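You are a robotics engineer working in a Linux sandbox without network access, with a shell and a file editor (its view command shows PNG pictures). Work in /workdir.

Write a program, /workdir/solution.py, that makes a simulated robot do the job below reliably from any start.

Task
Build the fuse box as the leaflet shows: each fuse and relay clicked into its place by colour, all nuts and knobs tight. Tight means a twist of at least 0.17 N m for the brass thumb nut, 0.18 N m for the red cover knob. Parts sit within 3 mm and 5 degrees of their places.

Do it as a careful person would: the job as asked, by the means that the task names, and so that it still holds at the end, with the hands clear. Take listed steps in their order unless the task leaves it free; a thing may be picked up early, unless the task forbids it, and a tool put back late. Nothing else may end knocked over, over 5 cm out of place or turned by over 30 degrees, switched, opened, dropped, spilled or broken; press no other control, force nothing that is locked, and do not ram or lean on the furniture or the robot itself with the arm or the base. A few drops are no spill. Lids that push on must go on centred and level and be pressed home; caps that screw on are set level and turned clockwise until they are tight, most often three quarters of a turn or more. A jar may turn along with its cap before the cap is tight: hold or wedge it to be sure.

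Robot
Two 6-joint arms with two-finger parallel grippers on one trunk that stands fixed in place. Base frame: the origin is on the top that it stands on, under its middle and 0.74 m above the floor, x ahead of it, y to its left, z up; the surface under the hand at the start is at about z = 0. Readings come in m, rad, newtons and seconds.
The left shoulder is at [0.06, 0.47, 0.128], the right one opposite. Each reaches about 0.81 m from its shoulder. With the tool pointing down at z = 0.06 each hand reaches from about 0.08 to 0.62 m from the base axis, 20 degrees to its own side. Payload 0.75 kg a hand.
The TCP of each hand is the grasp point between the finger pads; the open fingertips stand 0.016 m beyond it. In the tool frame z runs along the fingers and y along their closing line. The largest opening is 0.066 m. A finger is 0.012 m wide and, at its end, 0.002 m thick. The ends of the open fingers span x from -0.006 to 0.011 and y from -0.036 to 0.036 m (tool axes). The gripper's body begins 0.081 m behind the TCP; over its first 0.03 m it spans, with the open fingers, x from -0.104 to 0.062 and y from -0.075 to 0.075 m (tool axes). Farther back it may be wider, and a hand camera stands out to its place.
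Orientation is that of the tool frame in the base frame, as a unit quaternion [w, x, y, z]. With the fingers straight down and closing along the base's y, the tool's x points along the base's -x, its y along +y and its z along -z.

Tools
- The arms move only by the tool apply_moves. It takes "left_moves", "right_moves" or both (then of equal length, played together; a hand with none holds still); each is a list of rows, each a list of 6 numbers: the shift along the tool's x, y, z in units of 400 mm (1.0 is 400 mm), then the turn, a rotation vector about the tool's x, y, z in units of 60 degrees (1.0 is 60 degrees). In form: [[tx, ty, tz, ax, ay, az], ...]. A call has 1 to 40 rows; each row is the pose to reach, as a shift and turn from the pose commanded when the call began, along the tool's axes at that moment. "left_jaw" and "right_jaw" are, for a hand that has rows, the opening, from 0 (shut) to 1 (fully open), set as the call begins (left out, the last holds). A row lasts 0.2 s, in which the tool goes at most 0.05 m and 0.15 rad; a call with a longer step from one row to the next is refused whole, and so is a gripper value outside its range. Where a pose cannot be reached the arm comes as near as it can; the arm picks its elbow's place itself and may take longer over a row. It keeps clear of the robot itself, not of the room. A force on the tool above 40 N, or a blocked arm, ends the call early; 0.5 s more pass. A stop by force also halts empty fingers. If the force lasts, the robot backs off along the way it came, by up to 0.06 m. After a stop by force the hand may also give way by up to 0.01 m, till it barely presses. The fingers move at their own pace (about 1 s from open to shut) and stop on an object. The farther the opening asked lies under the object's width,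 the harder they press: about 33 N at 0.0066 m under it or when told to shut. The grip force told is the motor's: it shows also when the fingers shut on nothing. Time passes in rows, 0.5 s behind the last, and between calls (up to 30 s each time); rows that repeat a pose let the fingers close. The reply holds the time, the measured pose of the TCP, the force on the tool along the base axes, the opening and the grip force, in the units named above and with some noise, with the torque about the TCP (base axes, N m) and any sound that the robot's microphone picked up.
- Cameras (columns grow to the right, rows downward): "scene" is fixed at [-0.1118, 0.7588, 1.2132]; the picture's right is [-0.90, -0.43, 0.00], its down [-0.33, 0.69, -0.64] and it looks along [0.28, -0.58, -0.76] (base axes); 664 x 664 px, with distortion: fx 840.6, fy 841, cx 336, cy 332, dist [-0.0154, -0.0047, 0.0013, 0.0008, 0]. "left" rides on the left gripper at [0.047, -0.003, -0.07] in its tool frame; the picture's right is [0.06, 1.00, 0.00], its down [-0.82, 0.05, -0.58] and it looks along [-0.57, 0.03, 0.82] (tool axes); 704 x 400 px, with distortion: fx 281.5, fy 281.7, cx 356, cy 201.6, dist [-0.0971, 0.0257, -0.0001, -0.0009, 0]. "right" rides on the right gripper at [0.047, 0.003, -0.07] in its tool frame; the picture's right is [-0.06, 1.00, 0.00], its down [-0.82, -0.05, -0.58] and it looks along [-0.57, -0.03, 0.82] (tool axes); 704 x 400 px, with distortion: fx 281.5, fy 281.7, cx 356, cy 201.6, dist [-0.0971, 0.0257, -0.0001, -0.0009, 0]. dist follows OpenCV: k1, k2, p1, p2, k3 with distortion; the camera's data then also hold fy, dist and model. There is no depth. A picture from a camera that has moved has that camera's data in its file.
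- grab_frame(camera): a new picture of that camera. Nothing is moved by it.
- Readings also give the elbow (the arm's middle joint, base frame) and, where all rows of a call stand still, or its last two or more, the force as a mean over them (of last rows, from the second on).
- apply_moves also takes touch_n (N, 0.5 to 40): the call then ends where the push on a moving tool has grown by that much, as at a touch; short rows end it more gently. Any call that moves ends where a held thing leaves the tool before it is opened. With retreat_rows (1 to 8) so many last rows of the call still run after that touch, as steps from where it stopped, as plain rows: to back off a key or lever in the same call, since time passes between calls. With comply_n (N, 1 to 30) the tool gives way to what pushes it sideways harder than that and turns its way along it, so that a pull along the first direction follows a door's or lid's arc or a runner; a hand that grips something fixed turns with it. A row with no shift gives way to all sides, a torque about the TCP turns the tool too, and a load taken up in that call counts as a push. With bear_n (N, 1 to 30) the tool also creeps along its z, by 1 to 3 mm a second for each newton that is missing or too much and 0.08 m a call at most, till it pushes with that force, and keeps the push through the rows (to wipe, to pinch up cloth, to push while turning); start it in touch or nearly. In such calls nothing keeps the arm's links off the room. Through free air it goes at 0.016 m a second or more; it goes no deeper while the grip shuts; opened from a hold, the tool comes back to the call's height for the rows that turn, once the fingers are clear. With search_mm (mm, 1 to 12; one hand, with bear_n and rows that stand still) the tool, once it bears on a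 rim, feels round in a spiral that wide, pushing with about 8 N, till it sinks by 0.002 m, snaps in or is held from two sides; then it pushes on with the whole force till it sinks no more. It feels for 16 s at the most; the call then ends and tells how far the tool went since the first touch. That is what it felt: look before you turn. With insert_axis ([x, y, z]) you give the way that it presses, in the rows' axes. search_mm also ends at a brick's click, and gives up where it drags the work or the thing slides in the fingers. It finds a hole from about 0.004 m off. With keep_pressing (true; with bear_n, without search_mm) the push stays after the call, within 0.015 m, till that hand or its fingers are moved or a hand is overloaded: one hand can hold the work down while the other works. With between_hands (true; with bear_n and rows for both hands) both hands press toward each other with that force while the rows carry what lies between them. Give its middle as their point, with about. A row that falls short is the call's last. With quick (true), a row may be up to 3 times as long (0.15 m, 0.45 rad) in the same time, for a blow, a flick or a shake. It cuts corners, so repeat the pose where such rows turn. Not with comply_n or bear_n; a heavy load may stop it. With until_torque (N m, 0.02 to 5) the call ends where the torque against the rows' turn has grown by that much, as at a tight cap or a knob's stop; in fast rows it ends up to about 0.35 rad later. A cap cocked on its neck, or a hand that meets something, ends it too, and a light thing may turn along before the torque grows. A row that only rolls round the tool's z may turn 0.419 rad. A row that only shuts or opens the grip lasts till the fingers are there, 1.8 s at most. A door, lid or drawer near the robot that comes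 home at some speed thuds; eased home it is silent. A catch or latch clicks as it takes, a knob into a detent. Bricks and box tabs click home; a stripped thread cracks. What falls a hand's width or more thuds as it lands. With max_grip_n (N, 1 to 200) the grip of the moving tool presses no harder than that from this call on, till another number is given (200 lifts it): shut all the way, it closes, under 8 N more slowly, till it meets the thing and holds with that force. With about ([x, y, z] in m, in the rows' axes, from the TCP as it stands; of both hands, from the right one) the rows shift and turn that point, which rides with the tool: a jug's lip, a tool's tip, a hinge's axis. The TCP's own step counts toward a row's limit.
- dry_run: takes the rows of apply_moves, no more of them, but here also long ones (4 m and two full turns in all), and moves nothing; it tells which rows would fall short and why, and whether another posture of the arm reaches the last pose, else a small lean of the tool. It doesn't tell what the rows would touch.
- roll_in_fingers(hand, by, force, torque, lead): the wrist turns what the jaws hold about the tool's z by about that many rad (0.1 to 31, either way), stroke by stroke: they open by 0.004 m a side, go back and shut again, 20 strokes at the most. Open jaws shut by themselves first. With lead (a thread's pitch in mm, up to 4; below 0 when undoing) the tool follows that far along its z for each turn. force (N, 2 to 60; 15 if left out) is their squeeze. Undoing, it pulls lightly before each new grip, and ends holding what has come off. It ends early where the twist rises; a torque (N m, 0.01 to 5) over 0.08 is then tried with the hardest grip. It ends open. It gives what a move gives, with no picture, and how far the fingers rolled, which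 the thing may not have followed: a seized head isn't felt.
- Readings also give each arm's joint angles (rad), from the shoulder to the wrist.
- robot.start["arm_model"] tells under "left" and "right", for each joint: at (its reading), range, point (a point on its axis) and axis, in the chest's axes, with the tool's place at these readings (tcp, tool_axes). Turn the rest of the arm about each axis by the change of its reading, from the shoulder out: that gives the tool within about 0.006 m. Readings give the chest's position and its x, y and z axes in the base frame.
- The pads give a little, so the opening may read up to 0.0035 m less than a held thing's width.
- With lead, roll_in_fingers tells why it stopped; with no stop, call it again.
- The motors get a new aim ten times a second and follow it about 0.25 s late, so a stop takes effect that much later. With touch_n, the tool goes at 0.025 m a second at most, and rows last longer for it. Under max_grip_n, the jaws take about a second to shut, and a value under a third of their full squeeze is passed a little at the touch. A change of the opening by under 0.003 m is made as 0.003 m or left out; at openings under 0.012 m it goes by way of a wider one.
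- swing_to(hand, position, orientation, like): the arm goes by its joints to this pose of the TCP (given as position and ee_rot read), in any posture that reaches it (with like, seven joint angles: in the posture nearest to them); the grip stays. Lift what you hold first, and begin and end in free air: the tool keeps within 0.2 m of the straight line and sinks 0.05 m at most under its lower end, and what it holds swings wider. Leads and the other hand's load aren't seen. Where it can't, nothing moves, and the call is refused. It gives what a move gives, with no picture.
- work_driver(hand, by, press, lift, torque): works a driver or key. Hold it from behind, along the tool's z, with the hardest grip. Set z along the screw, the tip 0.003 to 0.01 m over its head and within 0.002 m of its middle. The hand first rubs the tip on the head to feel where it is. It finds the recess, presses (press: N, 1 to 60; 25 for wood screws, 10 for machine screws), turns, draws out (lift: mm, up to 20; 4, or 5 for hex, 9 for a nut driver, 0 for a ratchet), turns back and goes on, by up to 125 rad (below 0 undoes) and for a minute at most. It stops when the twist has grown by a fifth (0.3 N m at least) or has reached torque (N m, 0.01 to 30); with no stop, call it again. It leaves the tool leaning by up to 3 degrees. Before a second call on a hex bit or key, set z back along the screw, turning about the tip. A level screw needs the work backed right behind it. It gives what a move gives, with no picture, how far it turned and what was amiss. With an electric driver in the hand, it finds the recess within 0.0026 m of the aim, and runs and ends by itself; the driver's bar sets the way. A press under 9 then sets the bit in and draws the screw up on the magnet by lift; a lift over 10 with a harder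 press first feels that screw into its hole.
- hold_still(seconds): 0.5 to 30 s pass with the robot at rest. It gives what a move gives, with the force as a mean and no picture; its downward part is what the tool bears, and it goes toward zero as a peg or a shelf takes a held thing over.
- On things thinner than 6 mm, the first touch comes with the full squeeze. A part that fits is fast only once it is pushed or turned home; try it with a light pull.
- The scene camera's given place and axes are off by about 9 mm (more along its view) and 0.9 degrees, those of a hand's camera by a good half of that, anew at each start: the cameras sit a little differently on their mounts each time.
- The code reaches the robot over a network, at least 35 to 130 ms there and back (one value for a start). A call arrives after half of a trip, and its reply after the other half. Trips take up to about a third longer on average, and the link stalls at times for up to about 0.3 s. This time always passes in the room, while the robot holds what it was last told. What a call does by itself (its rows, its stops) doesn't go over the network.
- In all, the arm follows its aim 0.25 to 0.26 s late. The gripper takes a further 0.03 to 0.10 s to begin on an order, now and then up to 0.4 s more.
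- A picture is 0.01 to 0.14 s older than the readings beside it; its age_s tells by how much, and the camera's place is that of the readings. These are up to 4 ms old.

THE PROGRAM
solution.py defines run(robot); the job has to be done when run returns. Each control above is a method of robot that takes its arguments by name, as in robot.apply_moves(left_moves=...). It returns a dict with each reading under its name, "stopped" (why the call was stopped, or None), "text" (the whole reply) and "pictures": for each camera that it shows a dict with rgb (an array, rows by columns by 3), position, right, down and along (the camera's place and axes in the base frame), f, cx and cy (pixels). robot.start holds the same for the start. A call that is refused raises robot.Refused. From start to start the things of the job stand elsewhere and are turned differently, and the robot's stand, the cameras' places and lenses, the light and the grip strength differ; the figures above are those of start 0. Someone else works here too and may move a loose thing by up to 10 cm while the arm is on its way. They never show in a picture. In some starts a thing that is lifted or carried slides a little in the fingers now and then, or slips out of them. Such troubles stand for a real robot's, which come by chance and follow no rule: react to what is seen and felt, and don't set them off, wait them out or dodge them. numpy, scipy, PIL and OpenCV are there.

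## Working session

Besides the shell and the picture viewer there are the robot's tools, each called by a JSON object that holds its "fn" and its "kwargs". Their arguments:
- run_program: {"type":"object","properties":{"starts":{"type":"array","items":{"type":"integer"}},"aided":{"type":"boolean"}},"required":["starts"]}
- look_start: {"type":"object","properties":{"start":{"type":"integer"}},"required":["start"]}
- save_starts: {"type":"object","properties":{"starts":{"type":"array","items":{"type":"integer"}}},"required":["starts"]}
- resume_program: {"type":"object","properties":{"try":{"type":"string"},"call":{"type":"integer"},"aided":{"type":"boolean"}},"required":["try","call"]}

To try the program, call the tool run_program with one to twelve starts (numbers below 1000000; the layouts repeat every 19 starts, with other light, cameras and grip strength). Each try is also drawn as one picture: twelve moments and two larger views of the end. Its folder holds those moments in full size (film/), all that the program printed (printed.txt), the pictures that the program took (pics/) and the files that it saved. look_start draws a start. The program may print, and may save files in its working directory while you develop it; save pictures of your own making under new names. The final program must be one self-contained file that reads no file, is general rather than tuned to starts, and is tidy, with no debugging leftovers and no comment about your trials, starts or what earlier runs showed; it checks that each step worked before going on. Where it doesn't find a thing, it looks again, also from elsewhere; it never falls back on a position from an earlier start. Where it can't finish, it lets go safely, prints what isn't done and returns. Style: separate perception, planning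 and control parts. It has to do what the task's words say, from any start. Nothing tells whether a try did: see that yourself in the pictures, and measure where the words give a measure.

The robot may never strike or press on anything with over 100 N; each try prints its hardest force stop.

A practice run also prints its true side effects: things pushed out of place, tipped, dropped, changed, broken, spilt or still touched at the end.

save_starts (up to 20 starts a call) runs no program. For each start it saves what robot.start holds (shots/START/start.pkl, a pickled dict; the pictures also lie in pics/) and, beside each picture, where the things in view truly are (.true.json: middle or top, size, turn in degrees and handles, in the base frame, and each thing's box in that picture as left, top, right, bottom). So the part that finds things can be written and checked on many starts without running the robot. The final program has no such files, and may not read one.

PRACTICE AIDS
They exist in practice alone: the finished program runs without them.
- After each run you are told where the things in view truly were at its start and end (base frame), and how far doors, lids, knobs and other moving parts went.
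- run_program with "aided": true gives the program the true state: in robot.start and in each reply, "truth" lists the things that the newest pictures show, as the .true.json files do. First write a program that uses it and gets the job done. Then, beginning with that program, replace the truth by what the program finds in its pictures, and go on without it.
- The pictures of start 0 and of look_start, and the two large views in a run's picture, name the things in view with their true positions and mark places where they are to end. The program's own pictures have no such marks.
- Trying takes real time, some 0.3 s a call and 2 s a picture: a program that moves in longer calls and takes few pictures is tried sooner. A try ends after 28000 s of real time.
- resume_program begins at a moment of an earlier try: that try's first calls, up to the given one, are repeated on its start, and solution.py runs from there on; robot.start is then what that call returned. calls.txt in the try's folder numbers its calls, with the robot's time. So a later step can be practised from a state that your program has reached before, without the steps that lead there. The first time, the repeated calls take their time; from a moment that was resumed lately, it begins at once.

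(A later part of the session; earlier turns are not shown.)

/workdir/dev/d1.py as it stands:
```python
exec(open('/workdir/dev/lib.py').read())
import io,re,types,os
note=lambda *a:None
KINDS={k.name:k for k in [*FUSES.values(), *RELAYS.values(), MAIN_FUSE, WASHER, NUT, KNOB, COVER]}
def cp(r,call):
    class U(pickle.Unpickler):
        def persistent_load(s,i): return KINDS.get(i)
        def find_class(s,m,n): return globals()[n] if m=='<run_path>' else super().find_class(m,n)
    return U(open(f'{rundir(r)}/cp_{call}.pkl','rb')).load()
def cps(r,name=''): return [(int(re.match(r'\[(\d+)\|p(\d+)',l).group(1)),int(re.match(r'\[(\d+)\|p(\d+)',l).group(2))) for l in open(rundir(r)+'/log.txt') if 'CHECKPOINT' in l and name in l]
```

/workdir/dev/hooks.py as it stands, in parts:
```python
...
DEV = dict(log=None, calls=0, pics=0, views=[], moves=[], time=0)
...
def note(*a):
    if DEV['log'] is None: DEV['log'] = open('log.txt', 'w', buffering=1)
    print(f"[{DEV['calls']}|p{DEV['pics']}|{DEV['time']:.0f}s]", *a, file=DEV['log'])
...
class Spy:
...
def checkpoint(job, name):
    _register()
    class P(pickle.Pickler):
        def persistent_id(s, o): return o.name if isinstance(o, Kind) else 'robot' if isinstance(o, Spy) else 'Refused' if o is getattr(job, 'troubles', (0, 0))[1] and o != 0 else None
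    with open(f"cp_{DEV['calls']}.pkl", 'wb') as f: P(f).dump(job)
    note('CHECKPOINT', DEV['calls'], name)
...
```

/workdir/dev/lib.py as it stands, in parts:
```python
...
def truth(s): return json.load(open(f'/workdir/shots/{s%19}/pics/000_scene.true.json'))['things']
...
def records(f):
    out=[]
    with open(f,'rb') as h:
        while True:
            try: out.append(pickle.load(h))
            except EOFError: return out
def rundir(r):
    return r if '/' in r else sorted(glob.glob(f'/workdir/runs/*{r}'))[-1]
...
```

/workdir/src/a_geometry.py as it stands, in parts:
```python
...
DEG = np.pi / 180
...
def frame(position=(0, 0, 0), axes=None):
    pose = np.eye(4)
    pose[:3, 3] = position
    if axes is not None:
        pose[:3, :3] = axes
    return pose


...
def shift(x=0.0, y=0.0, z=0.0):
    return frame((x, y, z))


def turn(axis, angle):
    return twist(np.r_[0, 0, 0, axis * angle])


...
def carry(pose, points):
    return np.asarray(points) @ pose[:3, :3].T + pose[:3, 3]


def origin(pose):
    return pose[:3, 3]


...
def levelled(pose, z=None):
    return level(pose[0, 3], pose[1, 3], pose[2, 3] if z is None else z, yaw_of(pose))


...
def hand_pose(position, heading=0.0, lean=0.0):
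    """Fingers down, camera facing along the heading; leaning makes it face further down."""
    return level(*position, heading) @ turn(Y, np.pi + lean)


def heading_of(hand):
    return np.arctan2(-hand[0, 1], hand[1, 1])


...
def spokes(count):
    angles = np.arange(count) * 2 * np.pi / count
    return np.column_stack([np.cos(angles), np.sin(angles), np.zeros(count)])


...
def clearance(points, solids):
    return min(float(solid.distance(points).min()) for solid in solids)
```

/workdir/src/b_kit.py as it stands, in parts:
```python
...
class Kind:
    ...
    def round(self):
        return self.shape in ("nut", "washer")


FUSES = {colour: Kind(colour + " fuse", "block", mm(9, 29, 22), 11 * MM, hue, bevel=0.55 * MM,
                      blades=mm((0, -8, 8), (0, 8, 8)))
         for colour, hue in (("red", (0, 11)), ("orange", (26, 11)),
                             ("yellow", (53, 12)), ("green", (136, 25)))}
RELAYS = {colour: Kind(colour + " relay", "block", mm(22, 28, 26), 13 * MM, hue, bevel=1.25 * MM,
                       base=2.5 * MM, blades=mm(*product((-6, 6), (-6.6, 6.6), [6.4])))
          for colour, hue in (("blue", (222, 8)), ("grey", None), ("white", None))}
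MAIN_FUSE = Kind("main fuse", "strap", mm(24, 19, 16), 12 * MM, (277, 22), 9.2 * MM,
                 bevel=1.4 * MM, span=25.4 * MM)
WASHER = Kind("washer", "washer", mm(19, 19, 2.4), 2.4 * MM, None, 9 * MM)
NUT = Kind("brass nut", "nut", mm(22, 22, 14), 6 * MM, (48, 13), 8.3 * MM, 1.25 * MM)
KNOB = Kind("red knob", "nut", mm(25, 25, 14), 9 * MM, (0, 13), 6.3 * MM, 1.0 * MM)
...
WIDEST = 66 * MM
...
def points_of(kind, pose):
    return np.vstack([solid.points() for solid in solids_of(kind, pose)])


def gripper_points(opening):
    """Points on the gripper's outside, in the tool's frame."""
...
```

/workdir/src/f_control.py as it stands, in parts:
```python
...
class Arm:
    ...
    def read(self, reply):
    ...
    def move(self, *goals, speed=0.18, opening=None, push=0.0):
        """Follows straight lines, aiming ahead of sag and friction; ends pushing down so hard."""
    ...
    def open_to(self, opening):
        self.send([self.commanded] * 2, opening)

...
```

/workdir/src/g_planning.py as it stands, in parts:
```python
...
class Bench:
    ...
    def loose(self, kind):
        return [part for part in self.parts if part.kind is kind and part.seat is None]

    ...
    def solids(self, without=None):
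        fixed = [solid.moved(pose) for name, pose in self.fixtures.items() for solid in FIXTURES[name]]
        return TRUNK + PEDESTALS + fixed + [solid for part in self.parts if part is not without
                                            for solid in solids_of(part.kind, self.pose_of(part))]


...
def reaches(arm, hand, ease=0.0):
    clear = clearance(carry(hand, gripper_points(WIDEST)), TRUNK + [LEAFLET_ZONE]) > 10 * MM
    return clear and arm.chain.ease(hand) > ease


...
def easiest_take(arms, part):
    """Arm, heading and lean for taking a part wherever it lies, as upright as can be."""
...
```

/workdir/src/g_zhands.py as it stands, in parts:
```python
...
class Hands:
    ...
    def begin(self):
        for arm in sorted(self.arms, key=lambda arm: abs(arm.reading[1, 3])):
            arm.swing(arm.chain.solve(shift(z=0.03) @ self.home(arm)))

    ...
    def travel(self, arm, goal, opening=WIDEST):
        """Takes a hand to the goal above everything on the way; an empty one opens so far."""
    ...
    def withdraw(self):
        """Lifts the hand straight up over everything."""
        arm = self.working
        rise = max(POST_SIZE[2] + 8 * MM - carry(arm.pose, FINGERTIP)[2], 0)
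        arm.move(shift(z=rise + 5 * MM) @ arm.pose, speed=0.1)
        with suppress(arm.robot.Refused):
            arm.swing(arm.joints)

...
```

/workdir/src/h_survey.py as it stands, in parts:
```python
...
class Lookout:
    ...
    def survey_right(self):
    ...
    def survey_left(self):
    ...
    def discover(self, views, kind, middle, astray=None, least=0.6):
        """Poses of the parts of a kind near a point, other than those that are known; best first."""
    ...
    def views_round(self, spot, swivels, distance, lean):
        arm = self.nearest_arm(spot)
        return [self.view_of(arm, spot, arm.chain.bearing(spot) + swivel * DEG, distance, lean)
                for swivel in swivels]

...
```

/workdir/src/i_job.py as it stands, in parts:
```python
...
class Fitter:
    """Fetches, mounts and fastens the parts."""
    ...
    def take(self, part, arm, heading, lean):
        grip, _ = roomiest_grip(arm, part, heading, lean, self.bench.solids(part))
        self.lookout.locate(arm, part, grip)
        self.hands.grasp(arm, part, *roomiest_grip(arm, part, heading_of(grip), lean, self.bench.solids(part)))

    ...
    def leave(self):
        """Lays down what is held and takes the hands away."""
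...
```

View /workdir/tmp/a.png

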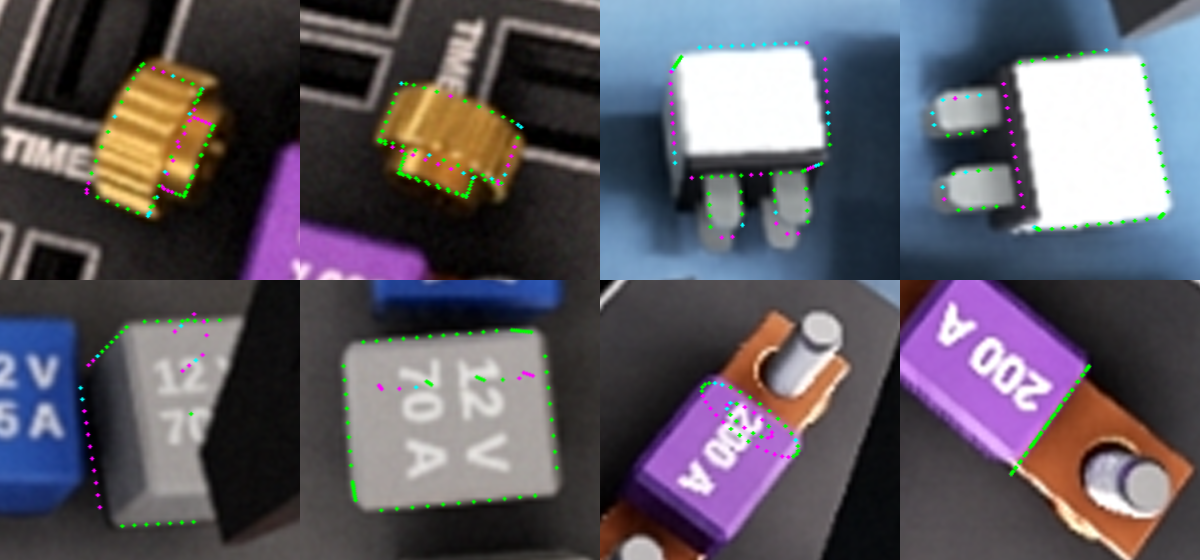

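```bash
cd /workdir; cat dev/mock.py; cat dev/build.sh; cat dev/ed.py
```

```text
# kinematic dry run of the job logic: perfect vision, no physics
exec(open('/workdir/dev/lib.py').read())
import traceback
note=keep=moved=nudged=checkpoint=lambda *a:None
class Mock:
    class Refused(Exception): pass
    def __init__(s,n):
        s.start=start_of(n); s.t=0; s.calls=0; s.pics=0; s.kind=None; s.turned=0; s.warn=set()
        s.a={h:Arm(s,h) for h in('left','right')}; s.cmd={h:a.reading for h,a in s.a.items()}; s.q={h:a.joints for h,a in s.a.items()}; s.w={h:.066 for h in s.a}
    def reply(s,h,**k):
        c=s.a[h].chain; q=s.q[h]+c.lag(s.q[h])[0]; P=c.forward(q)[0]; x,y,z,w=Rotation.from_matrix(P[:3,:3]).as_quat(); a=np.zeros(7); a[c.used]=q; s.calls+=1
        return {h+'_position':origin(P),h+'_ee_rot':[w,x,y,z],h+'_joint angles':a,h+'_width':s.w[h],h+'_contact_force':0,h+'_moment':0,h+'_grip_force':0,'stopped':None,**k}
    def swing_to(s,hand,position,orientation,like):
        w,x,y,z=orientation; s.cmd[hand]=frame(position,Rotation.from_quat([x,y,z,w]).as_matrix()); c=s.a[hand].chain; s.q[hand]=c.solve(s.cmd[hand],np.array(like)[c.used]); s.t+=1; return s.reply(hand)
    def grab_frame(s,camera): s.pics+=1; return s.start
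    def apply_moves(s,**k):
        h='left' if 'left_moves' in k else 'right'; c=s.a[h].chain; last=P0=s.cmd[h]; assert len(k[h+'_moves'])<=40
        F=s.F; w=s.w[h]
        if h+'_jaw' in k: s.w[h]=k[h+'_jaw']*.066 or s.kind.size[1]-.001
        for i,r in enumerate(k[h+'_moves']):
            P=P0@twist(np.array(r)*ROW_UNITS); assert steps_for(last,P,.05,.419 if not np.any(r[:5]) else .15)<=1; last=P; s.q[h]=c.solve(P,s.q[h])
            if (s.q[h]<c.limits[:,0]).any() or (s.q[h]>c.limits[:,1]).any(): s.warn.add(f'limit {h} {np.argmax((s.q[h]<c.limits[:,0])|(s.q[h]>c.limits[:,1]))+1} {s.step}')
            if s.kind and i%2==0:
                o=w+np.clip(s.w[h]-w,-.013*i,.013*i); pts=gripper_points(o); pts=pts[pts[:,2]<.012]
                d=clearance(carry(c.forward(s.q[h]+c.lag(s.q[h])[0])[0],pts),F.bench.solids(s.part))
                if d<-.001 and not s.pushing:
                    W=carry(c.forward(s.q[h]+c.lag(s.q[h])[0])[0],pts); so=min(F.bench.solids(s.part),key=lambda o:o.distance(W).min()); j=so.distance(W).argmin()
                    s.warn.add(f'hit {h} {s.step} {[f.name for f in traceback.extract_stack()[3:-3]]} {(so.size*1000).round()} z{pts[j,2]*1000:.0f} {d*1000:.0f}')
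        s.t+=.2*len(k[h+'_moves'])+.6; x={}; s.cmd[h]=last
        if 'until_torque' in k:
            s.turned+=r[5]*ROW_UNITS[5]
            if s.turned>4: x['stopped']='torque'
        r=s.reply(h,heard='snap' if s.pushing else None,**x)
        if x: s.cmd[h]=reading_of(r,h)
        return r
fit_model=lambda views,model,guess,spread:(model(np.array([.1,.1,.2])),Fit(guess,200,1.,np.eye(6)*1e-8))[1]
refine=lambda views,model,pose,guess,spread:Fit(guess,200,1.,np.eye(6)*1e-8)
find_mount=lambda views,told:told
calibrate=lambda S:{s.thing:TRUE[s.thing] for s in S}; calibrate.last=np.zeros(2)
find_landmark=lambda view,name,scales=1:Fit(TRUE[name],200,1.,np.eye(6)*1e-8)
sort_by_colour=lambda v,p,k:list(k)
Lookout.discover=lambda s,views,kind,middle,astray=None:TRUE[kind]
_mv=Arm.move
def mv(s,*g,**k): s.robot.pushing=k.get('push',0)>10; _mv(s,*g,**k); s.robot.pushing=False if not k.get('push') else s.robot.pushing
Arm.move=mv
_tr=Arm.track
def tr(s,goals,speed):
    try: return _tr(s,goals,speed)
    except Setback:
        print([f.name for f in traceback.extract_stack()[1:]],s.side,s.joints,P6(s.pose),[(P6(g),round(s.chain.ease(g),2)) for g in goals]); raise
Arm.track=tr; ATTEMPTS=1
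_sc=Fitter.screw
def sc(s,step,part): part.seat=s.way.seat@shift(z=.002); return _sc(s,step,part)
Fitter.screw=sc
for n in map(int,sys.argv[1:]):
    T={t['name']:t for t in truth(n)}; L=lambda t,z=0:level(*t['centre'][:2],z,np.radians(t['yaw']))
    off=round((np.mean([t['centre'][1] for t in truth(n) if 'blade' in t['name']])+.45)/.05)*.05; tray=level(.38,.16+off,0,-np.pi/2)
    TRUE={'box':L(T['fuse box body'])@shift(y=-.034),'cover':L(T['clear cover']),'rack':level(.26,-.45+off,0,-np.pi/2),'tray':tray,MAIN_FUSE:[L(T['main fuse'],.006)@turn(Z,np.pi/2)],
          WASHER:[tray@frame(p) for p in PEGS],NUT:[tray@shift(-.015,0,.006),tray@shift(-.065,.022,.006)],KNOB:[tray@shift(-.075,-.025,.006),tray@shift(-.107,.02,.006)]}
    r=Mock(n); r.step='survey'; F=r.F=Fitter(r); t0=time.time(); ways=[]
    try:
        F.hands.begin(); F.lookout.survey_right(); F.lookout.survey_left(); ts=[round(r.t)]
        for st in STEPS:
            r.kind=st.kind; r.turned=0; r.step=str(st); r.part=F.bench.loose(st.kind)[0]; F.complete(st); ts.append(round(r.t)); ways.append(F.way.arm.side[0]+(str(round(-F.way.lean/DEG)) if F.way.lean else ''))
        F.leave()
    except Exception: traceback.print_exc()
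    print(n,' '.join(ways),'t',ts[0],np.diff(ts)[[0,1,3,5,10,-3,-2,-1]] if len(ts)>20 else ts,round(r.t),'calls',r.calls,'pics',r.pics,'cpu',round(time.time()-t0),sorted(r.warn),flush=True)
#!/bin/sh
# build.sh [script]: with a script, a practice build; without, the final file
cd /workdir
if [ -n "$1" ]; then cat src/*.py dev/hooks.py "$@" > solution.py
else cat src/*.py | grep -v '#DEV' > solution.py; fi
python3 -m py_compile solution.py
def sub(path, old, new, count=1):
    import glob
    path = glob.glob('/workdir/src/' + path + '*')[0] if '/' not in path else '/workdir/' + path
    s = open(path).read(); assert old in s, (path, old); open(path, 'w').write(s.replace(old, new, count))

def swap(prefix, start, end, new):
    import glob
    path = glob.glob('/workdir/src/' + prefix + '*')[0]
    s = open(path).read(); a = s.index(start); b = s.index(end, a + 1) if end else len(s)
    open(path, 'w').write(s[:a] + new + s[b:])
```

```bash
cd /workdir/dev; (OMP_NUM_THREADS=1 python3 mock.py 1 7 2>&1 | cut -c1-900 > ../tmp/m1.txt &  OMP_NUM_THREADS=1 python3 mock.py 15 4 2>&1 | cut -c1-900 > ../tmp/m2.txt; wait); cat ../tmp/m1.txt ../tmp/m2.txt
```

```text
1 r r r r r r r r r r r r r r r r r r28 l r t 112 [58 66 92 31 31 27 66 88] 1056 calls 469 pics 97 cpu 33 []
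7 r r r r r r r r r r r r r r r r r l8 l r t 111 [60 67 93 31 30 33 58 89] 1054 calls 468 pics 97 cpu 33 ["hit right part 10 (red fuse) ['withdraw', 'mv', 'move'] [248. 116.  30.] z10 -9", "hit right part 11 (yellow fuse) ['withdraw', 'mv', 'move'] [248. 116.  30.] z10 -4", "hit right part 12 (green fuse) ['withdraw', 'mv', 'move'] [248. 116.  30.] z10 -2", "hit right part 6 (grey relay) ['withdraw', 'mv', 'move'] [248. 116.  30.] z10 -9", "hit right part 7 (blue relay) ['withdraw', 'mv', 'move'] [248. 116.  30.] z10 -2"]
15 r r r r r r r r r r r r r r r r r r40 r r t 112 [63 67 92 31 31 29 95 92] 1092 calls 481 pics 98 cpu 32 ["hit right part 10 (red fuse) ['withdraw', 'mv', 'move'] [248. 116.  30.] z10 -3", "hit right part 11 (yellow fuse) ['withdraw', 'mv', 'move'] [248. 116.  30.] z10 -1", "hit right part 6 (grey relay) ['withdraw', 'mv', 'move'] [248. 116.  30.] z10 -1"]
4 r r r r r r r r r r r r r r r r r l16 l r t 112 [59 67 92 31 30 35 60 87] 1048 calls 469 pics 97 cpu 33 []
```

```bash
cd /workdir; sed -n 1,152p src/e_arm.py | grep -n "def \|\"\"\"" ; grep -n "def ease" -A14 src/e_arm.py; grep -n "def solve" -A22 src/e_arm.py
```

```text
7:    """An arm's kinematics, and how its true pose departs from what the motors read."""
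13:    def __init__(self, description, chest):
26:    def forward(self, joints):
27:        """The tool's pose as it would be read, and its Jacobian."""
37:    def truly(self, joints, errors=None):
38:        """The tool's true pose, and its Jacobian."""
44:    def refined(self, joints, read_pose):
45:        """The coarse joint readings, sharpened by the reading of the tool's pose."""
52:    def bearing(self, position):
55:    def wound_heading(self, hand):
56:        """The hand's heading, counted without passing the wrist's end stop."""
60:    def swivel(self, start, goal):
63:    def between(self, start, goal, share):
64:        """A pose on the straight way, turning the way round that the wrist can."""
69:    def solve(self, goal, joints=None):
70:        """Joint readings that put the tool truly at the goal, or None."""
85:    def ease(self, goal):
86:        """How far the joints stay from their ends and the elbow from straight; < 0 out of reach."""
93:    def lag(self, joints):
94:        """By how much each joint sags under the arm's weight, and trails from friction."""
102:    def learn(self, asked, made):
103:        """Adapts the lag to how far the joints went in free air."""
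108:    def strain(self, joints, force):
109:        """How far beyond their readings the joints must aim for the tool to exert a force."""
115:    """A level thing on the table, as a hand's camera saw it."""
123:def calibrate(sightings):
124:    """Sets the chains' errors so that all sightings agree; gives the things' poses."""
129:    def unpack(values):
134:    def misses(values):
85:    def ease(self, goal):
86-        """How far the joints stay from their ends and the elbow from straight; < 0 out of reach."""
87-        joints = self.solve(goal)
88-        if joints is None:
89-            return -1.0
90-        room = np.minimum(joints - self.limits[:, 0], self.limits[:, 1] - joints)
91-        return float((room - [0.1, 0.1, 0.35, 0.1, 0.05, 0.1]).min())
92-
93-    def lag(self, joints):
94-        """By how much each joint sags under the arm's weight, and trails from friction."""
95-        levers = -self.forward(joints)[1][2]
96-        upper, fore, hand = levers[1] - levers[2], levers[2] - levers[4], levers[4]
97-        sag = [0, 47 * upper + 36 * fore + 8 * hand - 1, 29 * fore + 7 * hand,
98-               51 * levers[3], 25 * hand, 0]
99-        friction = [2.5, 6 + 32 * max(upper, 0), 5.5, 3, 3.5, 2.6]
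69:    def solve(self, goal, joints=None):
70-        """Joint readings that put the tool truly at the goal, or None."""
71-        if joints is None:
72-            bearing = self.bearing(origin(goal))
73-            roll = bearing - self.wound_heading(goal)
74-            joints = [self.sense * bearing, 0.1, 1.6, 0, 1.4, self.sense * roll]
75-        joints = np.array(joints, float)
76-        for _ in range(30):
77-            pose, jacobian = self.truly(joints)
78-            miss = gap(pose, goal)
79-            if abs(miss).max() < 2e-5:
80-                return joints
81-            step = np.linalg.solve(jacobian.T @ jacobian + 1e-6 * np.eye(6), jacobian.T @ miss)
82-            joints += step * min(1, 0.4 / abs(step).max())
83-        return None
84-
85-    def ease(self, goal):
86-        """How far the joints stay from their ends and the elbow from straight; < 0 out of reach."""
87-        joints = self.solve(goal)
88-        if joints is None:
89-            return -1.0
90-        room = np.minimum(joints - self.limits[:, 0], self.limits[:, 1] - joints)
91-        return float((room - [0.1, 0.1, 0.35, 0.1, 0.05, 0.1]).min())
```

```bash
cd /workdir; cat > tmp/t.py <<'E'
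exec(open('/workdir/dev/d1.py').read())
for r,p in (('016_start61',79),('016_start60',65),('015_start53',35)):
    for c,n,T in records(rundir(r)+'/truth.pkl'):
        if n==p:
            print([t['name'] for t in T]); print([t for t in T if 'white' in t['name'] or 'nut' in t['name'] or 'washer' in t['name']][:2])
E
python3 tmp/t.py
```

```text
['fuse box body', 'main fuse', 'flat washer', 'flat washer', 'clear cover', 'red blade fuse', 'yellow blade fuse', 'green blade fuse', 'orange blade fuse', 'yellow blade fuse', 'red blade fuse', 'orange blade fuse', 'green blade fuse', 'grey power relay', 'blue power relay', 'blue power relay']
[{'name': 'flat washer', 'centre': [0.206, -0.183, 0.04], 'size': [0.019, 0.019, 0.002], 'yaw': -50.0, 'tilt': 0, 'foot_top_z': [0.039, 0.041]}, {'name': 'flat washer', 'centre': [0.157, -0.198, 0.04], 'size': [0.019, 0.019, 0.002], 'yaw': -51.0, 'tilt': 0, 'foot_top_z': [0.039, 0.041]}]
['fuse box body', 'main fuse', 'flat washer', 'flat washer', 'clear cover', 'red blade fuse', 'yellow blade fuse', 'green blade fuse', 'orange blade fuse', 'yellow blade fuse', 'red blade fuse', 'orange blade fuse', 'green blade fuse', 'grey power relay', 'blue power relay', 'blue power relay']
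[{'name': 'flat washer', 'centre': [0.301, -0.203, 0.04], 'size': [0.019, 0.019, 0.002], 'yaw': -127.0, 'tilt': 180, 'foot_top_z': [0.039, 0.042]}, {'name': 'flat washer', 'centre': [0.252, -0.191, 0.04], 'size': [0.019, 0.019, 0.002], 'yaw': -36.0, 'tilt': 0, 'foot_top_z': [0.039, 0.041]}]
['fuse box body', 'main fuse', 'flat washer', 'flat washer', 'clear cover', 'red blade fuse', 'yellow blade fuse', 'green blade fuse', 'orange blade fuse', 'yellow blade fuse', 'red blade fuse', 'orange blade fuse', 'green blade fuse', 'grey power relay', 'blue power relay', 'blue power relay']
[{'name': 'flat washer', 'centre': [0.358, 0.115, 0.016], 'size': [0.019, 0.019, 0.002], 'yaw': -90.0, 'tilt': 0, 'foot_top_z': [0.015, 0.018]}, {'name': 'flat washer', 'centre': [0.137, -0.06, 0.009], 'size': [0.019, 0.019, 0.002], 'yaw': -40.0, 'tilt': 90, 'foot_top_z': [-0.004, 0.021]}]
```

```bash
cd /workdir; cat > exp/drop1.py <<'E'
def run(robot):
    robot = Spy(robot); F = Fitter(robot); H, L, B = F.hands, F.lookout, F.bench
    rng = np.random.default_rng(int(np.asarray(robot.start['pictures']['scene']['rgb']).sum()) % 100000)
    H.begin(); L.survey_right(); L.survey_left(); checkpoint(F, 'surveyed')
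    kinds = [WASHER, NUT, KNOB, WASHER, NUT, MAIN_FUSE, RELAYS['grey'], RELAYS['blue'], RELAYS['white'], *FUSES.values()]
    used = []
    for kind in kinds:
        try:
            part = [p for p in B.loose(kind) if p not in used][0]; used.append(part)
            name = {'washer': 'flat washer', 'main fuse': 'main fuse'}.get(kind.name, kind.name.replace(' fuse', ' blade fuse').replace(' relay', ' power relay'))
            idx = [i for i, t in enumerate(robot.truth) if t['name'] == name]
            idx = min(idx, key=lambda i: np.linalg.norm(np.array(robot.truth[i]['centre']) - origin(part.pose))) if idx else None
            F.take(part, *easiest_take(H.arms, part)); arm = H.working
            target = origin(B.box) + np.r_[rng.uniform(-.04, .04, 2), 0]
            share = rng.uniform(0.1, 1)
            while True:
                spot = origin(part.pose) * (1 - share) + target * share
                goal = hand_pose((*spot[:2], rng.uniform(.075, .1)), heading_of(arm.pose) + share * rng.uniform(-.7, .7), rng.uniform(-.35, .25)) @ turn(X, rng.uniform(-.15, .15))
                while clearance(np.vstack([carry(goal, gripper_points(WIDEST)), points_of(kind, goal @ H.hold)]), B.solids(part)) < .008 and goal[2, 3] < .16: goal = shift(z=.005) @ goal
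                if reaches(arm, goal, .05) or share < .05: break
                share *= .9
            H.travel(arm, goal)
            arm.move(shift(z=.01) @ goal, opening=arm.opening + .007)
            H.part.pose, H.part.astray = levelled(H.held_pose, 0), True; H.part = None
            H.withdraw(); checkpoint(F, 'drop')
            first = DEV['pics']; middle = origin(part.pose).copy()
            views = L.views_round(middle, (-50, 50), 0.22 + 0.5 * kind.span, 12 * DEG)
            t = robot.truth[idx] if idx is not None else None
            if t: spot = np.array(t['centre'])
            else:
                found = L.discover(views, kind, middle, part, least=0.4)
                for off in 0.1 * spokes(5):
                    if found: break
                    m = np.clip(middle + off, [0.1, -0.62, 0], [0.42, 0.6, 0]); first = DEV['pics']
                    found = L.discover(L.views_round(m, (-50, 50), 0.22, 12 * DEG), kind, m, part, least=0.4)
                spot = carry(found[0], kind.middle)
            if t and np.hypot(*(spot - middle)[:2]) > .08:
                first = DEV['pics']; middle = spot * [1, 1, 0] + np.r_[rng.uniform(-.04, .04, 2), 0]; L.views_round(middle, (-50, 50), 0.22 + 0.5 * kind.span, 12 * DEG)
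            L.views_round(spot, (110, 0, -110), 0.16, 0)
            L.views_round(spot, (-40, 40), 0.135, 15 * DEG)
            note('DROP', kind.name, middle * 1000, spot * 1000, t)
            with open('drops.pkl', 'ab') as f: pickle.dump(dict(kind=kind.name, part=B.parts.index(part), first=first, middle=middle, spot=spot, truth=t, call=DEV['calls']), f)
            checkpoint(F, 'seen')
            part.pose, part.astray = frame(spot - kind.middle), False
        except F.troubles as e:
            note('TROUBLE', kind.name, e)
            with suppress(*F.troubles): H.working.open_to(.04); H.part = None; H.withdraw()
        except Exception: note('CRASH', traceback.format_exc()); print('CRASH')
    F.leave(); print('time', round(DEV['time']))
E
dev/build.sh exp/drop1.py; cp -r src tmp/src_ctx7a
```

```text
(no output)
```

{"fn": "run_program", "kwargs": {"starts": [76,77,80,83,86,89], "aided": true}}

```text
start 76: the program ran to its end; ended at 945 s after 410 calls; force stops 1, the hardest at 48 N; side effects: none; picture: runs/017_start76/film.png
truly, at the start (base frame, m): fuse box body middle [0.268, -0.143, 0.039], turned -63.0 degrees; main fuse middle [0.38, 0.068, 0.014], turned -89.0 degrees; flat washer middle [0.358, 0.115, 0.016], turned -90.0 degrees; flat washer middle [0.402, 0.115, 0.016], turned -90.0 degrees; clear cover middle [0.181, 0.175, 0.026], turned -88.0 degrees; red blade fuse middle [0.225, -0.492, 0.022], turned -90.0 degrees; yellow blade fuse middle [0.225, -0.352, 0.022], turned -90.0 degrees; green blade fuse middle [0.225, -0.548, 0.022], turned -90.0 degrees; orange blade fuse middle [0.225, -0.408, 0.022], turned -90.0 degrees; yellow blade fuse middle [0.225, -0.436, 0.022], turned -90.0 degrees;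 red blade fuse middle [0.225, -0.38, 0.022], turned -90.0 degrees; orange blade fuse middle [0.225, -0.52, 0.022], turned -90.0 degrees; green blade fuse middle [0.225, -0.464, 0.022], turned -90.0 degrees; grey power relay middle [0.295, -0.479, 0.024], turned -90.0 degrees; blue power relay middle [0.295, -0.363, 0.024], turned -90.0 degrees; blue power relay middle [0.295, -0.537, 0.024], turned -90.0 degrees
truly, at the end (base frame, m): fuse box body middle [0.268, -0.143, 0.039], turned -63.0 degrees; main fuse middle [0.38, -0.034, 0.008], turned 153.0 degrees; flat washer middle [0.266, -0.017, 0.009], turned -176.0 degrees; flat washer middle [0.357, 0.0, 0.001], turned 174.0 degrees; clear cover middle [0.181, 0.175, 0.026], turned -88.0 degrees; red blade fuse middle [0.225, -0.492, 0.022], turned -90.0 degrees; yellow blade fuse middle [0.109, -0.227, 0.005], turned 56.0 degrees; green blade fuse middle [0.225, -0.548, 0.022], turned -90.0 degrees; orange blade fuse middle [0.233, -0.163, 0.035], turned -156.0 degrees; yellow blade fuse middle [0.225, -0.436, 0.022], turned -90.0 degrees; red blade fuse middle [0.226, -0.38, 0.022], turned -92.0 degrees; orange blade fuse middle [0.225, -0.52, 0.022], turned -90.0 degrees; green blade fuse middle [0.225, -0.464, 0.022], turned -90.0 degrees; grey power relay middle [0.271, -0.362, 0.027], turned -164.0 degrees; blue power relay middle [0.272, -0.165, 0.041], turned 19.0 degrees; blue power relay middle [0.295, -0.537, 0.024], turned -90.0 degrees
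CRASH
time 945

start 77: the program ran to its end; ended at 828 s after 366 calls; force stops 0; side effects: none; picture: runs/017_start77/film.png
truly, at the start (base frame, m): fuse box body middle [0.247, -0.114, 0.039], turned -93.0 degrees; main fuse middle [0.375, 0.067, 0.014], turned -90.0 degrees; flat washer middle [0.368, 0.134, 0.007], turned -88.0 degrees; clear cover middle [0.151, 0.178, 0.026], turned -103.0 degrees; red blade fuse middle [0.225, -0.492, 0.022], turned -90.0 degrees; yellow blade fuse middle [0.225, -0.352, 0.022], turned -90.0 degrees; green blade fuse middle [0.225, -0.548, 0.022], turned -90.0 degrees; orange blade fuse middle [0.225, -0.408, 0.022], turned -90.0 degrees; yellow blade fuse middle [0.225, -0.436, 0.022], turned -90.0 degrees; red blade fuse middle [0.225, -0.38, 0.022], turned -90.0 degrees; orange blade fuse middle [0.225, -0.52, 0.022], turned -90.0 degrees; green blade fuse middle [0.225, -0.464, 0.022], turned -90.0 degrees; grey power relay middle [0.295, -0.479, 0.024], turned -90.0 degrees; blue power relay middle [0.295, -0.363, 0.024], turned -90.0 degrees; blue power relay middle [0.295, -0.537, 0.024], turned -90.0 degrees; white power relay middle [0.295, -0.421, 0.024], turned -90.0 degrees
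truly, at the end (base frame, m): fuse box body middle [0.247, -0.114, 0.039], turned -93.0 degrees; main fuse middle [0.375, 0.067, 0.014], turned -90.0 degrees; flat washer middle [0.24, -0.071, 0.025], turned 14.0 degrees; flat washer middle [0.344, 0.08, 0.011], turned -69.0 degrees; clear cover middle [0.151, 0.178, 0.026], turned -103.0 degrees; red blade fuse middle [0.225, -0.492, 0.022], turned -90.0 degrees; yellow blade fuse middle [0.073, -0.12, 0.005], turned 3.0 degrees; green blade fuse middle [0.225, -0.548, 0.022], turned -90.0 degrees; orange blade fuse middle [0.17, -0.309, 0.005], turned 141.0 degrees; yellow blade fuse middle [0.225, -0.436, 0.022], turned -90.0 degrees; red blade fuse middle [0.178, -0.408, 0.012], turned -7.0 degrees; orange blade fuse middle [0.225, -0.52, 0.022], turned -90.0 degrees; green blade fuse middle [0.153, -0.125, 0.035], turned -5.0 degrees; grey power relay middle [0.299, -0.276, 0.014], turned -61.0 degrees; blue power relay middle [0.274, -0.26, 0.014], turned 131.0 degrees; blue power relay middle [0.295, -0.537, 0.024], turned -90.0 degrees
CRASH
time 828

start 80: the program ran to its end; ended at 937 s after 408 calls; force stops 0; side effects: none; picture: runs/017_start80/film.png
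truly, at the start (base frame, m): fuse box body middle [0.199, -0.106, 0.039], turned -70.0 degrees; main fuse middle [0.381, 0.119, 0.014], turned -90.0 degrees; flat washer middle [0.358, 0.165, 0.016], turned -90.0 degrees; flat washer middle [0.402, 0.165, 0.016], turned -90.0 degrees; clear cover middle [0.127, 0.205, 0.026], turned -122.0 degrees; red blade fuse middle [0.225, -0.442, 0.022], turned -90.0 degrees; yellow blade fuse middle [0.225, -0.302, 0.022], turned -90.0 degrees; green blade fuse middle [0.225, -0.498, 0.022], turned -90.0 degrees; orange blade fuse middle [0.225, -0.358, 0.022], turned -90.0 degrees; yellow blade fuse middle [0.225, -0.386, 0.022], turned -90.0 degrees; red blade fuse middle [0.225, -0.33, 0.022], turned -90.0 degrees; orange blade fuse middle [0.225, -0.47, 0.022], turned -90.0 degrees; green blade fuse middle [0.225, -0.414, 0.022], turned -90.0 degrees; grey power relay middle [0.295, -0.429, 0.024], turned -90.0 degrees; blue power relay middle [0.295, -0.313, 0.024], turned -90.0 degrees; blue power relay middle [0.295, -0.487, 0.024], turned -90.0 degrees
truly, at the end (base frame, m): fuse box body middle [0.199, -0.106, 0.039], turned -70.0 degrees; main fuse middle [0.362, 0.018, 0.01], turned -78.0 degrees; flat washer middle [0.253, 0.043, 0.001], turned -80.0 degrees; flat washer middle [0.269, 0.004, 0.001], turned -42.0 degrees; clear cover middle [0.127, 0.205, 0.026], turned -122.0 degrees; red blade fuse middle [0.225, -0.442, 0.022], turned -90.0 degrees; yellow blade fuse middle [0.258, -0.241, 0.012], turned -101.0 degrees; green blade fuse middle [0.225, -0.498, 0.022], turned -90.0 degrees; orange blade fuse middle [0.181, -0.154, 0.035], turned -165.0 degrees; yellow blade fuse middle [0.225, -0.386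, 0.022], turned -90.0 degrees; red blade fuse middle [0.274, -0.112, 0.015], turned 106.0 degrees; orange blade fuse middle [0.225, -0.47, 0.022], turned -90.0 degrees; grey power relay middle [0.229, -0.252, 0.011], turned -34.0 degrees; blue power relay middle [0.342, -0.18, 0.019], turned 135.0 degrees; blue power relay middle [0.295, -0.487, 0.024], turned -90.0 degrees; white power relay middle [0.278, -0.161, 0.014], turned 89.0 degrees
time 937

start 83: the program ran to its end; ended at 830 s after 373 calls; force stops 0; side effects: none; picture: runs/017_start83/film.png
truly, at the start (base frame, m): fuse box body middle [0.27, -0.063, 0.039], turned -90.0 degrees; main fuse middle [0.375, 0.171, 0.014], turned -87.0 degrees; flat washer middle [0.358, 0.215, 0.016], turned -90.0 degrees; flat washer middle [0.402, 0.215, 0.016], turned -90.0 degrees; clear cover middle [0.245, 0.252, 0.026], turned -86.0 degrees; red blade fuse middle [0.225, -0.392, 0.022], turned -90.0 degrees; yellow blade fuse middle [0.225, -0.252, 0.022], turned -90.0 degrees; green blade fuse middle [0.225, -0.448, 0.022], turned -90.0 degrees; orange blade fuse middle [0.225, -0.308, 0.022], turned -90.0 degrees; yellow blade fuse middle [0.225, -0.336, 0.022], turned -90.0 degrees; red blade fuse middle [0.225, -0.28, 0.022], turned -90.0 degrees; orange blade fuse middle [0.225, -0.42, 0.022], turned -90.0 degrees; green blade fuse middle [0.225, -0.364, 0.022], turned -90.0 degrees; grey power relay middle [0.295, -0.379, 0.024], turned -90.0 degrees; blue power relay middle [0.295, -0.263, 0.024], turned -90.0 degrees; blue power relay middle [0.295, -0.437, 0.024], turned -90.0 degrees
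truly, at the end (base frame, m): fuse box body middle [0.27, -0.063, 0.039], turned -90.0 degrees; main fuse middle [0.375, 0.171, 0.014], turned -87.0 degrees; flat washer middle [0.282, 0.019, 0.031], turned -111.0 degrees; flat washer middle [0.271, -0.021, 0.029], turned 90.0 degrees; clear cover middle [0.245, 0.252, 0.026], turned -86.0 degrees; red blade fuse middle [0.225, -0.392, 0.022], turned -90.0 degrees; yellow blade fuse middle [0.243, -0.252, 0.021], turned 0.0 degrees; green blade fuse middle [0.225, -0.448, 0.022], turned -90.0 degrees; orange blade fuse middle [0.24, -0.11, 0.046], turned -179.0 degrees; yellow blade fuse middle [0.225, -0.336, 0.022], turned -90.0 degrees; red blade fuse middle [0.272, -0.109, 0.035], turned 2.0 degrees; orange blade fuse middle [0.225, -0.42, 0.022], turned -90.0 degrees; green blade fuse middle [0.267, -0.202, 0.005], turned -5.0 degrees; grey power relay middle [0.204, -0.207, 0.017], turned -90.0 degrees; blue power relay middle [0.233, -0.145, 0.041], turned -170.0 degrees; blue power relay middle [0.295, -0.437, 0.024], turned -90.0 degrees
CRASH
time 830

start 86: the program ran to its end; ended at 782 s after 351 calls; force stops 0; side effects: none; picture: runs/017_start86/film.png
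truly, at the start (base frame, m): fuse box body middle [0.261, -0.068, 0.039], turned -80.0 degrees; main fuse middle [0.381, 0.172, 0.014], turned -79.0 degrees; flat washer middle [0.358, 0.215, 0.016], turned -90.0 degrees; flat washer middle [0.402, 0.215, 0.016], turned -90.0 degrees; clear cover middle [0.234, 0.228, 0.026], turned -103.0 degrees; red blade fuse middle [0.225, -0.392, 0.022], turned -90.0 degrees; yellow blade fuse middle [0.225, -0.252, 0.022], turned -90.0 degrees; green blade fuse middle [0.225, -0.448, 0.022], turned -90.0 degrees; orange blade fuse middle [0.225, -0.308, 0.022], turned -90.0 degrees; yellow blade fuse middle [0.225, -0.336, 0.022], turned -90.0 degrees; red blade fuse middle [0.225, -0.28, 0.022], turned -90.0 degrees; orange blade fuse middle [0.225, -0.42, 0.022], turned -90.0 degrees; green blade fuse middle [0.225, -0.364, 0.022], turned -90.0 degrees; grey power relay middle [0.295, -0.379, 0.024], turned -90.0 degrees; blue power relay middle [0.295, -0.263, 0.024], turned -90.0 degrees; blue power relay middle [0.295, -0.437, 0.024], turned -90.0 degrees
truly, at the end (base frame, m): fuse box body middle [0.261, -0.068, 0.039], turned -80.0 degrees; main fuse middle [0.364, 0.088, 0.01], turned 12.0 degrees; flat washer middle [0.358, 0.215, 0.016], turned -90.0 degrees; flat washer middle [0.402, 0.215, 0.016], turned -90.0 degrees; clear cover middle [0.234, 0.228, 0.026], turned -103.0 degrees; red blade fuse middle [0.225, -0.392, 0.022], turned -90.0 degrees; yellow blade fuse middle [0.11, -0.205, 0.005], turned 65.0 degrees; green blade fuse middle [0.225, -0.448, 0.022], turned -90.0 degrees; orange blade fuse middle [0.278, -0.235, 0.021], turned -9.0 degrees; yellow blade fuse middle [0.225, -0.336, 0.022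], turned -90.0 degrees; red blade fuse middle [0.211, -0.116, 0.045], turned -42.0 degrees; orange blade fuse middle [0.225, -0.42, 0.022], turned -90.0 degrees; green blade fuse middle [0.096, -0.325, 0.005], turned -13.0 degrees; grey power relay middle [0.269, -0.114, 0.041], turned 134.0 degrees; blue power relay middle [0.245, -0.159, 0.041], turned -176.0 degrees; blue power relay middle [0.295, -0.437, 0.024], turned -90.0 degrees
CRASH
CRASH
time 782

start 89: the program ran to its end; ended at 792 s after 366 calls; force stops 1, the hardest at 40 N; side effects: none; picture: runs/017_start89/film.png
truly, at the start (base frame, m): fuse box body middle [0.329, -0.042, 0.039], turned -94.0 degrees; main fuse middle [0.383, 0.173, 0.014], turned -97.0 degrees; flat washer middle [0.358, 0.215, 0.016], turned -90.0 degrees; flat washer middle [0.402, 0.215, 0.016], turned -90.0 degrees; clear cover middle [0.217, 0.257, 0.026], turned -79.0 degrees; red blade fuse middle [0.225, -0.392, 0.022], turned -90.0 degrees; yellow blade fuse middle [0.225, -0.252, 0.022], turned -90.0 degrees; green blade fuse middle [0.225, -0.448, 0.022], turned -90.0 degrees; orange blade fuse middle [0.225, -0.308, 0.022], turned -90.0 degrees; yellow blade fuse middle [0.225, -0.336, 0.022], turned -90.0 degrees; red blade fuse middle [0.225, -0.28, 0.022], turned -90.0 degrees; orange blade fuse middle [0.225, -0.42, 0.022], turned -90.0 degrees; green blade fuse middle [0.225, -0.364, 0.022], turned -90.0 degrees; grey power relay middle [0.295, -0.379, 0.024], turned -90.0 degrees; blue power relay middle [0.295, -0.263, 0.024], turned -90.0 degrees; blue power relay middle [0.295, -0.437, 0.024], turned -90.0 degrees
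truly, at the end (base frame, m): 
CRASH
CRASH
CRASH
time 792
```

```bash
cd /workdir; for s in 76 77 80 83 86 89; do echo == $s; grep -a "TROUBLE\|Error\|force\b.*N\|DROP" runs/017_start$s/log.txt | sed "s/{'name.*'yaw'/yaw/; s/'foot_top_z'//" | cut -c1-170; done
```

```text
== 76
[82|p34|225s] DROP washer [322.93   8.39   0.  ] [335. -22.   1.] yaw: -95.0, 'tilt': 0, : [0.0, 0.003]}
[111|p43|295s] TROUBLE brass nut it is out of the arm's reach
IndexError: list index out of range
[178|p64|461s] DROP washer [272.02 -22.41   0.  ] [266. -17.   9.] yaw: -176.0, 'tilt': 90, : [-0.004, 0.021]}
[206|p72|520s] DROP brass nut [385.27 127.18   0.  ] [329.16 209.54  10.16] None
[236|p82|585s] DROP main fuse [353.66 -45.42   0.  ] [380. -34.   8.] yaw: 153.0, 'tilt': 180, : [0.0, 0.016]}
[263|p90|643s] DROP grey relay [ 265.48 -342.61    0.  ] [ 257. -366.   27.] yaw: 176.0, 'tilt': 90, : [0.016, 0.038]}
[289|p98|695s] DROP blue relay [ 261.18 -223.85    0.  ] [ 272. -165.   41.] yaw: -85.0, 'tilt': 90, : [0.03, 0.052]}
[331|p114|795s] DROP white relay [ 280.13 -327.53    0.  ] [ 201.33 -277.94   12.11] None
[344|p115|814s]    < apply_moves stopped in row 2 (right hand): the force on the tool passed its limit at 48 N (the readings are from after the stop); the commanded pose 
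[344|p115|814s] TROUBLE red fuse stopped in row 2 (right hand): the force on the tool passed its limit at 48 N (the readings are from after the stop); the commanded pose 
[372|p123|869s] DROP orange fuse [ 226.28 -138.01    0.  ] [ 233. -163.   35.] yaw: -156.0, 'tilt': 90, : [0.03, 0.039]}
[404|p133|933s] DROP yellow fuse [ 139.37 -198.68    0.  ] [ 109. -227.    5.] yaw: 56.0, 'tilt': 90, : [0.0, 0.009]}
[406|p134|935s] TROUBLE green fuse the green fuse is not where it was
== 77
[86|p35|235s] DROP washer [256.98 -67.82   0.  ] [240. -71.  25.] yaw: 14.0, 'tilt': 180, : [0.024, 0.027]}
[112|p43|294s] DROP brass nut [279.07  42.53   0.  ] [219.46  61.11   6.9 ] None
[139|p51|348s] DROP red knob [318.76 144.24   0.  ] [330.04 115.2   10.36] None
[166|p60|399s] DROP washer [380.01 101.4    0.  ] [344.  80.  11.] yaw: -69.0, 'tilt': 154, : [0.005, 0.018]}
[192|p68|457s] DROP brass nut [282.23 -31.95   0.  ] [360.4  -62.29  14.19] None
IndexError: list index out of range
[217|p76|512s] DROP grey relay [ 246.31 -296.21    0.  ] [ 301. -282.   14.] yaw: -31.0, 'tilt': 90, : [0.0, 0.028]}
[242|p84|563s] DROP blue relay [ 282.05 -314.61    0.  ] [ 299. -276.   14.] yaw: -61.0, 'tilt': 90, : [0.0, 0.028]}
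[271|p94|624s] DROP white relay [ 283.73 -503.24    0.  ] [ 295. -537.   24.] yaw: -90.0, 'tilt': 0, : [0.005, 0.042]}
[273|p95|628s] TROUBLE red fuse the red fuse is not where it was
[305|p105|694s] DROP orange fuse [ 242.9 -566.9    0. ] [ 225. -548.   22.] yaw: -90.0, 'tilt': 0, : [0.005, 0.038]}
[334|p115|758s] DROP yellow fuse [ 236.45 -453.62    0.  ] [ 225. -492.   22.] yaw: -90.0, 'tilt': 0, : [0.005, 0.038]}
[365|p125|824s] DROP green fuse [ 238.38 -502.55    0.  ] [ 225. -520.   22.] yaw: -90.0, 'tilt': 0, : [0.005, 0.038]}
== 80
[81|p34|224s] DROP washer [266.98  28.59   0.  ] [254.  43.   1.] yaw: -80.0, 'tilt': 0, : [0.0, 0.003]}
[106|p42|278s] DROP brass nut [283.69  45.57   0.  ] [202.93 165.2   11.62] None
[135|p52|341s] DROP red knob [336.62 248.01   0.  ] [380.35 293.09  13.28] None
[161|p60|396s] DROP washer [273.2  12.5   0. ] [269.   4.   1.] yaw: -42.0, 'tilt': 0, : [0.0, 0.003]}
[187|p68|456s] DROP brass nut [232.07 -41.39   0.  ] [216.43 -26.75   7.3 ] None
[213|p76|514s] DROP main fuse [324.75  69.2    0.  ] [362.  18.  10.] yaw: -78.0, 'tilt': 90, : [0.0, 0.019]}
[241|p84|576s] DROP grey relay [ 214.53 -225.57    0.  ] [ 229. -252.   11.] yaw: -36.0, 'tilt': 90, : [0.0, 0.022]}
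[272|p94|640s] DROP blue relay [ 341.3  -141.06    0.  ] [ 342. -180.   19.] yaw: 135.0, 'tilt': 180, : [0.0, 0.037]}
[301|p104|708s] DROP white relay [ 213.11 -217.11    0.  ] [ 275.64 -158.03   15.16] None
[330|p114|772s] DROP red fuse [303.27 -99.82   0.  ] [ 274. -112.   15.] yaw: 106.0, 'tilt': 90, : [0.0, 0.029]}
[355|p122|825s] DROP orange fuse [ 186.92 -159.99    0.  ] [ 181. -154.   35.] yaw: -166.0, 'tilt': 90, : [0.03, 0.039]}
[380|p130|878s] DROP yellow fuse [ 208.71 -236.3     0.  ] [ 258. -241.   12.] yaw: -101.0, 'tilt': 118, : [0.0, 0.024]}
[407|p138|932s] DROP green fuse [ 193.9  -255.04    0.  ] [ 157. -326.   15.] yaw: -12.0, 'tilt': 90, : [0.0, 0.029]}
== 83
[83|p34|224s] DROP washer [256.83 -16.52   0.  ] [271. -21.  29.] yaw: 90.0, 'tilt': 24, : [0.024, 0.034]}
[109|p42|281s] DROP brass nut [238.4   28.82   0.  ] [238.86  25.54  36.72] None
[136|p50|344s] DROP red knob [226.55 -56.41   0.  ] [249.67 -89.33  39.03] None
[166|p58|404s] DROP washer [284.76  18.42   0.  ] [282.  19.  31.] yaw: -111.0, 'tilt': 0, : [0.03, 0.033]}
[197|p69|468s] DROP brass nut [379.35 254.52   0.  ] [478.65 208.22   8.41] None
IndexError: list index out of range
[228|p77|530s] DROP grey relay [ 236.63 -189.63    0.  ] [ 210. -223.   27.] yaw: -79.0, 'tilt': 90, : [0.016, 0.038]}
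[254|p85|581s] DROP blue relay [ 241.78 -109.5     0.  ] [ 233. -145.   41.] yaw: 179.0, 'tilt': 90, : [0.03, 0.052]}
[291|p99|667s] DROP white relay [ 264.93 -240.82    0.  ] [ 303.86 -199.57   13.72] None
[316|p107|717s] DROP red fuse [ 231.28 -107.51    0.  ] [ 264. -110.   38.] yaw: -11.0, 'tilt': 104, : [0.03, 0.047]}
[341|p115|767s] DROP orange fuse [ 242.84 -111.66    0.  ] [ 240. -110.   46.] yaw: -179.0, 'tilt': 103, : [0.03, 0.063]}
[343|p116|770s] TROUBLE yellow fuse the yellow fuse is not where it was
[372|p124|825s] DROP green fuse [ 229.91 -207.51    0.  ] [ 267. -202.    5.] yaw: -5.0, 'tilt': 90, : [0.0, 0.009]}
== 86
IndexError: list index out of range
[82|p34|223s] DROP brass nut [263.04  37.57   0.  ] [163.26 102.23   9.6 ] None
[108|p42|279s] DROP red knob [300.18 122.29   0.  ] [328.3  166.46  12.64] None
IndexError: list index out of range
[133|p50|332s] DROP brass nut [212.71   4.01   0.  ] [213.84   2.94  37.26] None
[158|p58|383s] DROP main fuse [340.46  94.28   0.  ] [364.  88.  10.] yaw: 12.0, 'tilt': 90, : [0.0, 0.019]}
[184|p66|441s] DROP grey relay [242.09 -89.01   0.  ] [ 269. -114.   41.] yaw: 61.0, 'tilt': 90, : [0.03, 0.052]}
[209|p74|491s] DROP blue relay [ 259.91 -142.29    0.  ] [ 245. -159.   41.] yaw: -175.0, 'tilt': 90, : [0.03, 0.052]}
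[238|p84|553s] DROP white relay [ 279.48 -272.37    0.  ] [ 353.58 -267.82   18.47] None
[263|p92|603s] DROP red fuse [ 240.61 -122.98    0.  ] [ 211. -116.   45.] yaw: -37.0, 'tilt': 90, : [0.03, 0.059]}
[289|p100|654s] DROP orange fuse [ 237.86 -194.3     0.  ] [ 278. -235.   21.] yaw: -9.0, 'tilt': 90, : [0.016, 0.025]}
[320|p110|715s] DROP yellow fuse [ 120.03 -181.76    0.  ] [ 110. -205.    5.] yaw: 65.0, 'tilt': 90, : [0.0, 0.009]}
[350|p120|773s] DROP green fuse [  87.59 -325.86    0.  ] [  96. -325.    5.] yaw: -13.0, 'tilt': 90, : [0.0, 0.009]}
== 89
IndexError: list index out of range
[82|p34|223s] DROP brass nut [320.33  47.06   0.  ] [335.36  13.3   36.31] None
[117|p46|295s] DROP red knob [337.52 215.53   0.  ] [318.67 217.07   4.73] None
IndexError: list index out of range
IndexError: list index out of range
[178|p67|422s] DROP main fuse [334.43  83.27   0.  ] [333.  94.   8.] yaw: -90.0, 'tilt': 0, : [0.0, 0.016]}
[206|p75|481s] DROP grey relay [ 307.43 -247.57    0.  ] [ 269. -185.   11.] yaw: 13.0, 'tilt': 90, : [0.0, 0.022]}
[233|p83|532s] DROP blue relay [ 295.84 -242.51    0.  ] [ 264. -265.   27.] yaw: -144.0, 'tilt': 90, : [0.016, 0.038]}
[259|p91|586s] DROP white relay [ 288.8  -218.66    0.  ] [ 285.49 -176.67   39.79] None
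[272|p92|604s]    < apply_moves stopped in row 3 (right hand): the force on the tool passed its limit at 40 N (the readings are from after the stop); the commanded pose i
[272|p92|604s] TROUBLE red fuse stopped in row 3 (right hand): the force on the tool passed its limit at 40 N (the readings are from after the stop); the commanded pose i
[304|p102|666s] DROP orange fuse [ 156.08 -220.47    0.  ] [ 118. -250.    5.] yaw: 171.0, 'tilt': 90, : [0.0, 0.009]}
[336|p112|729s] DROP yellow fuse [ 234.73 -281.93    0.  ] [ 225. -251.   22.] yaw: -88.0, 'tilt': 0, : [0.005, 0.038]}
[365|p122|788s] DROP green fuse [ 228.12 -352.58    0.  ] [ 225. -364.   22.] yaw: -90.0, 'tilt': 0, : [0.005, 0.038]}
```

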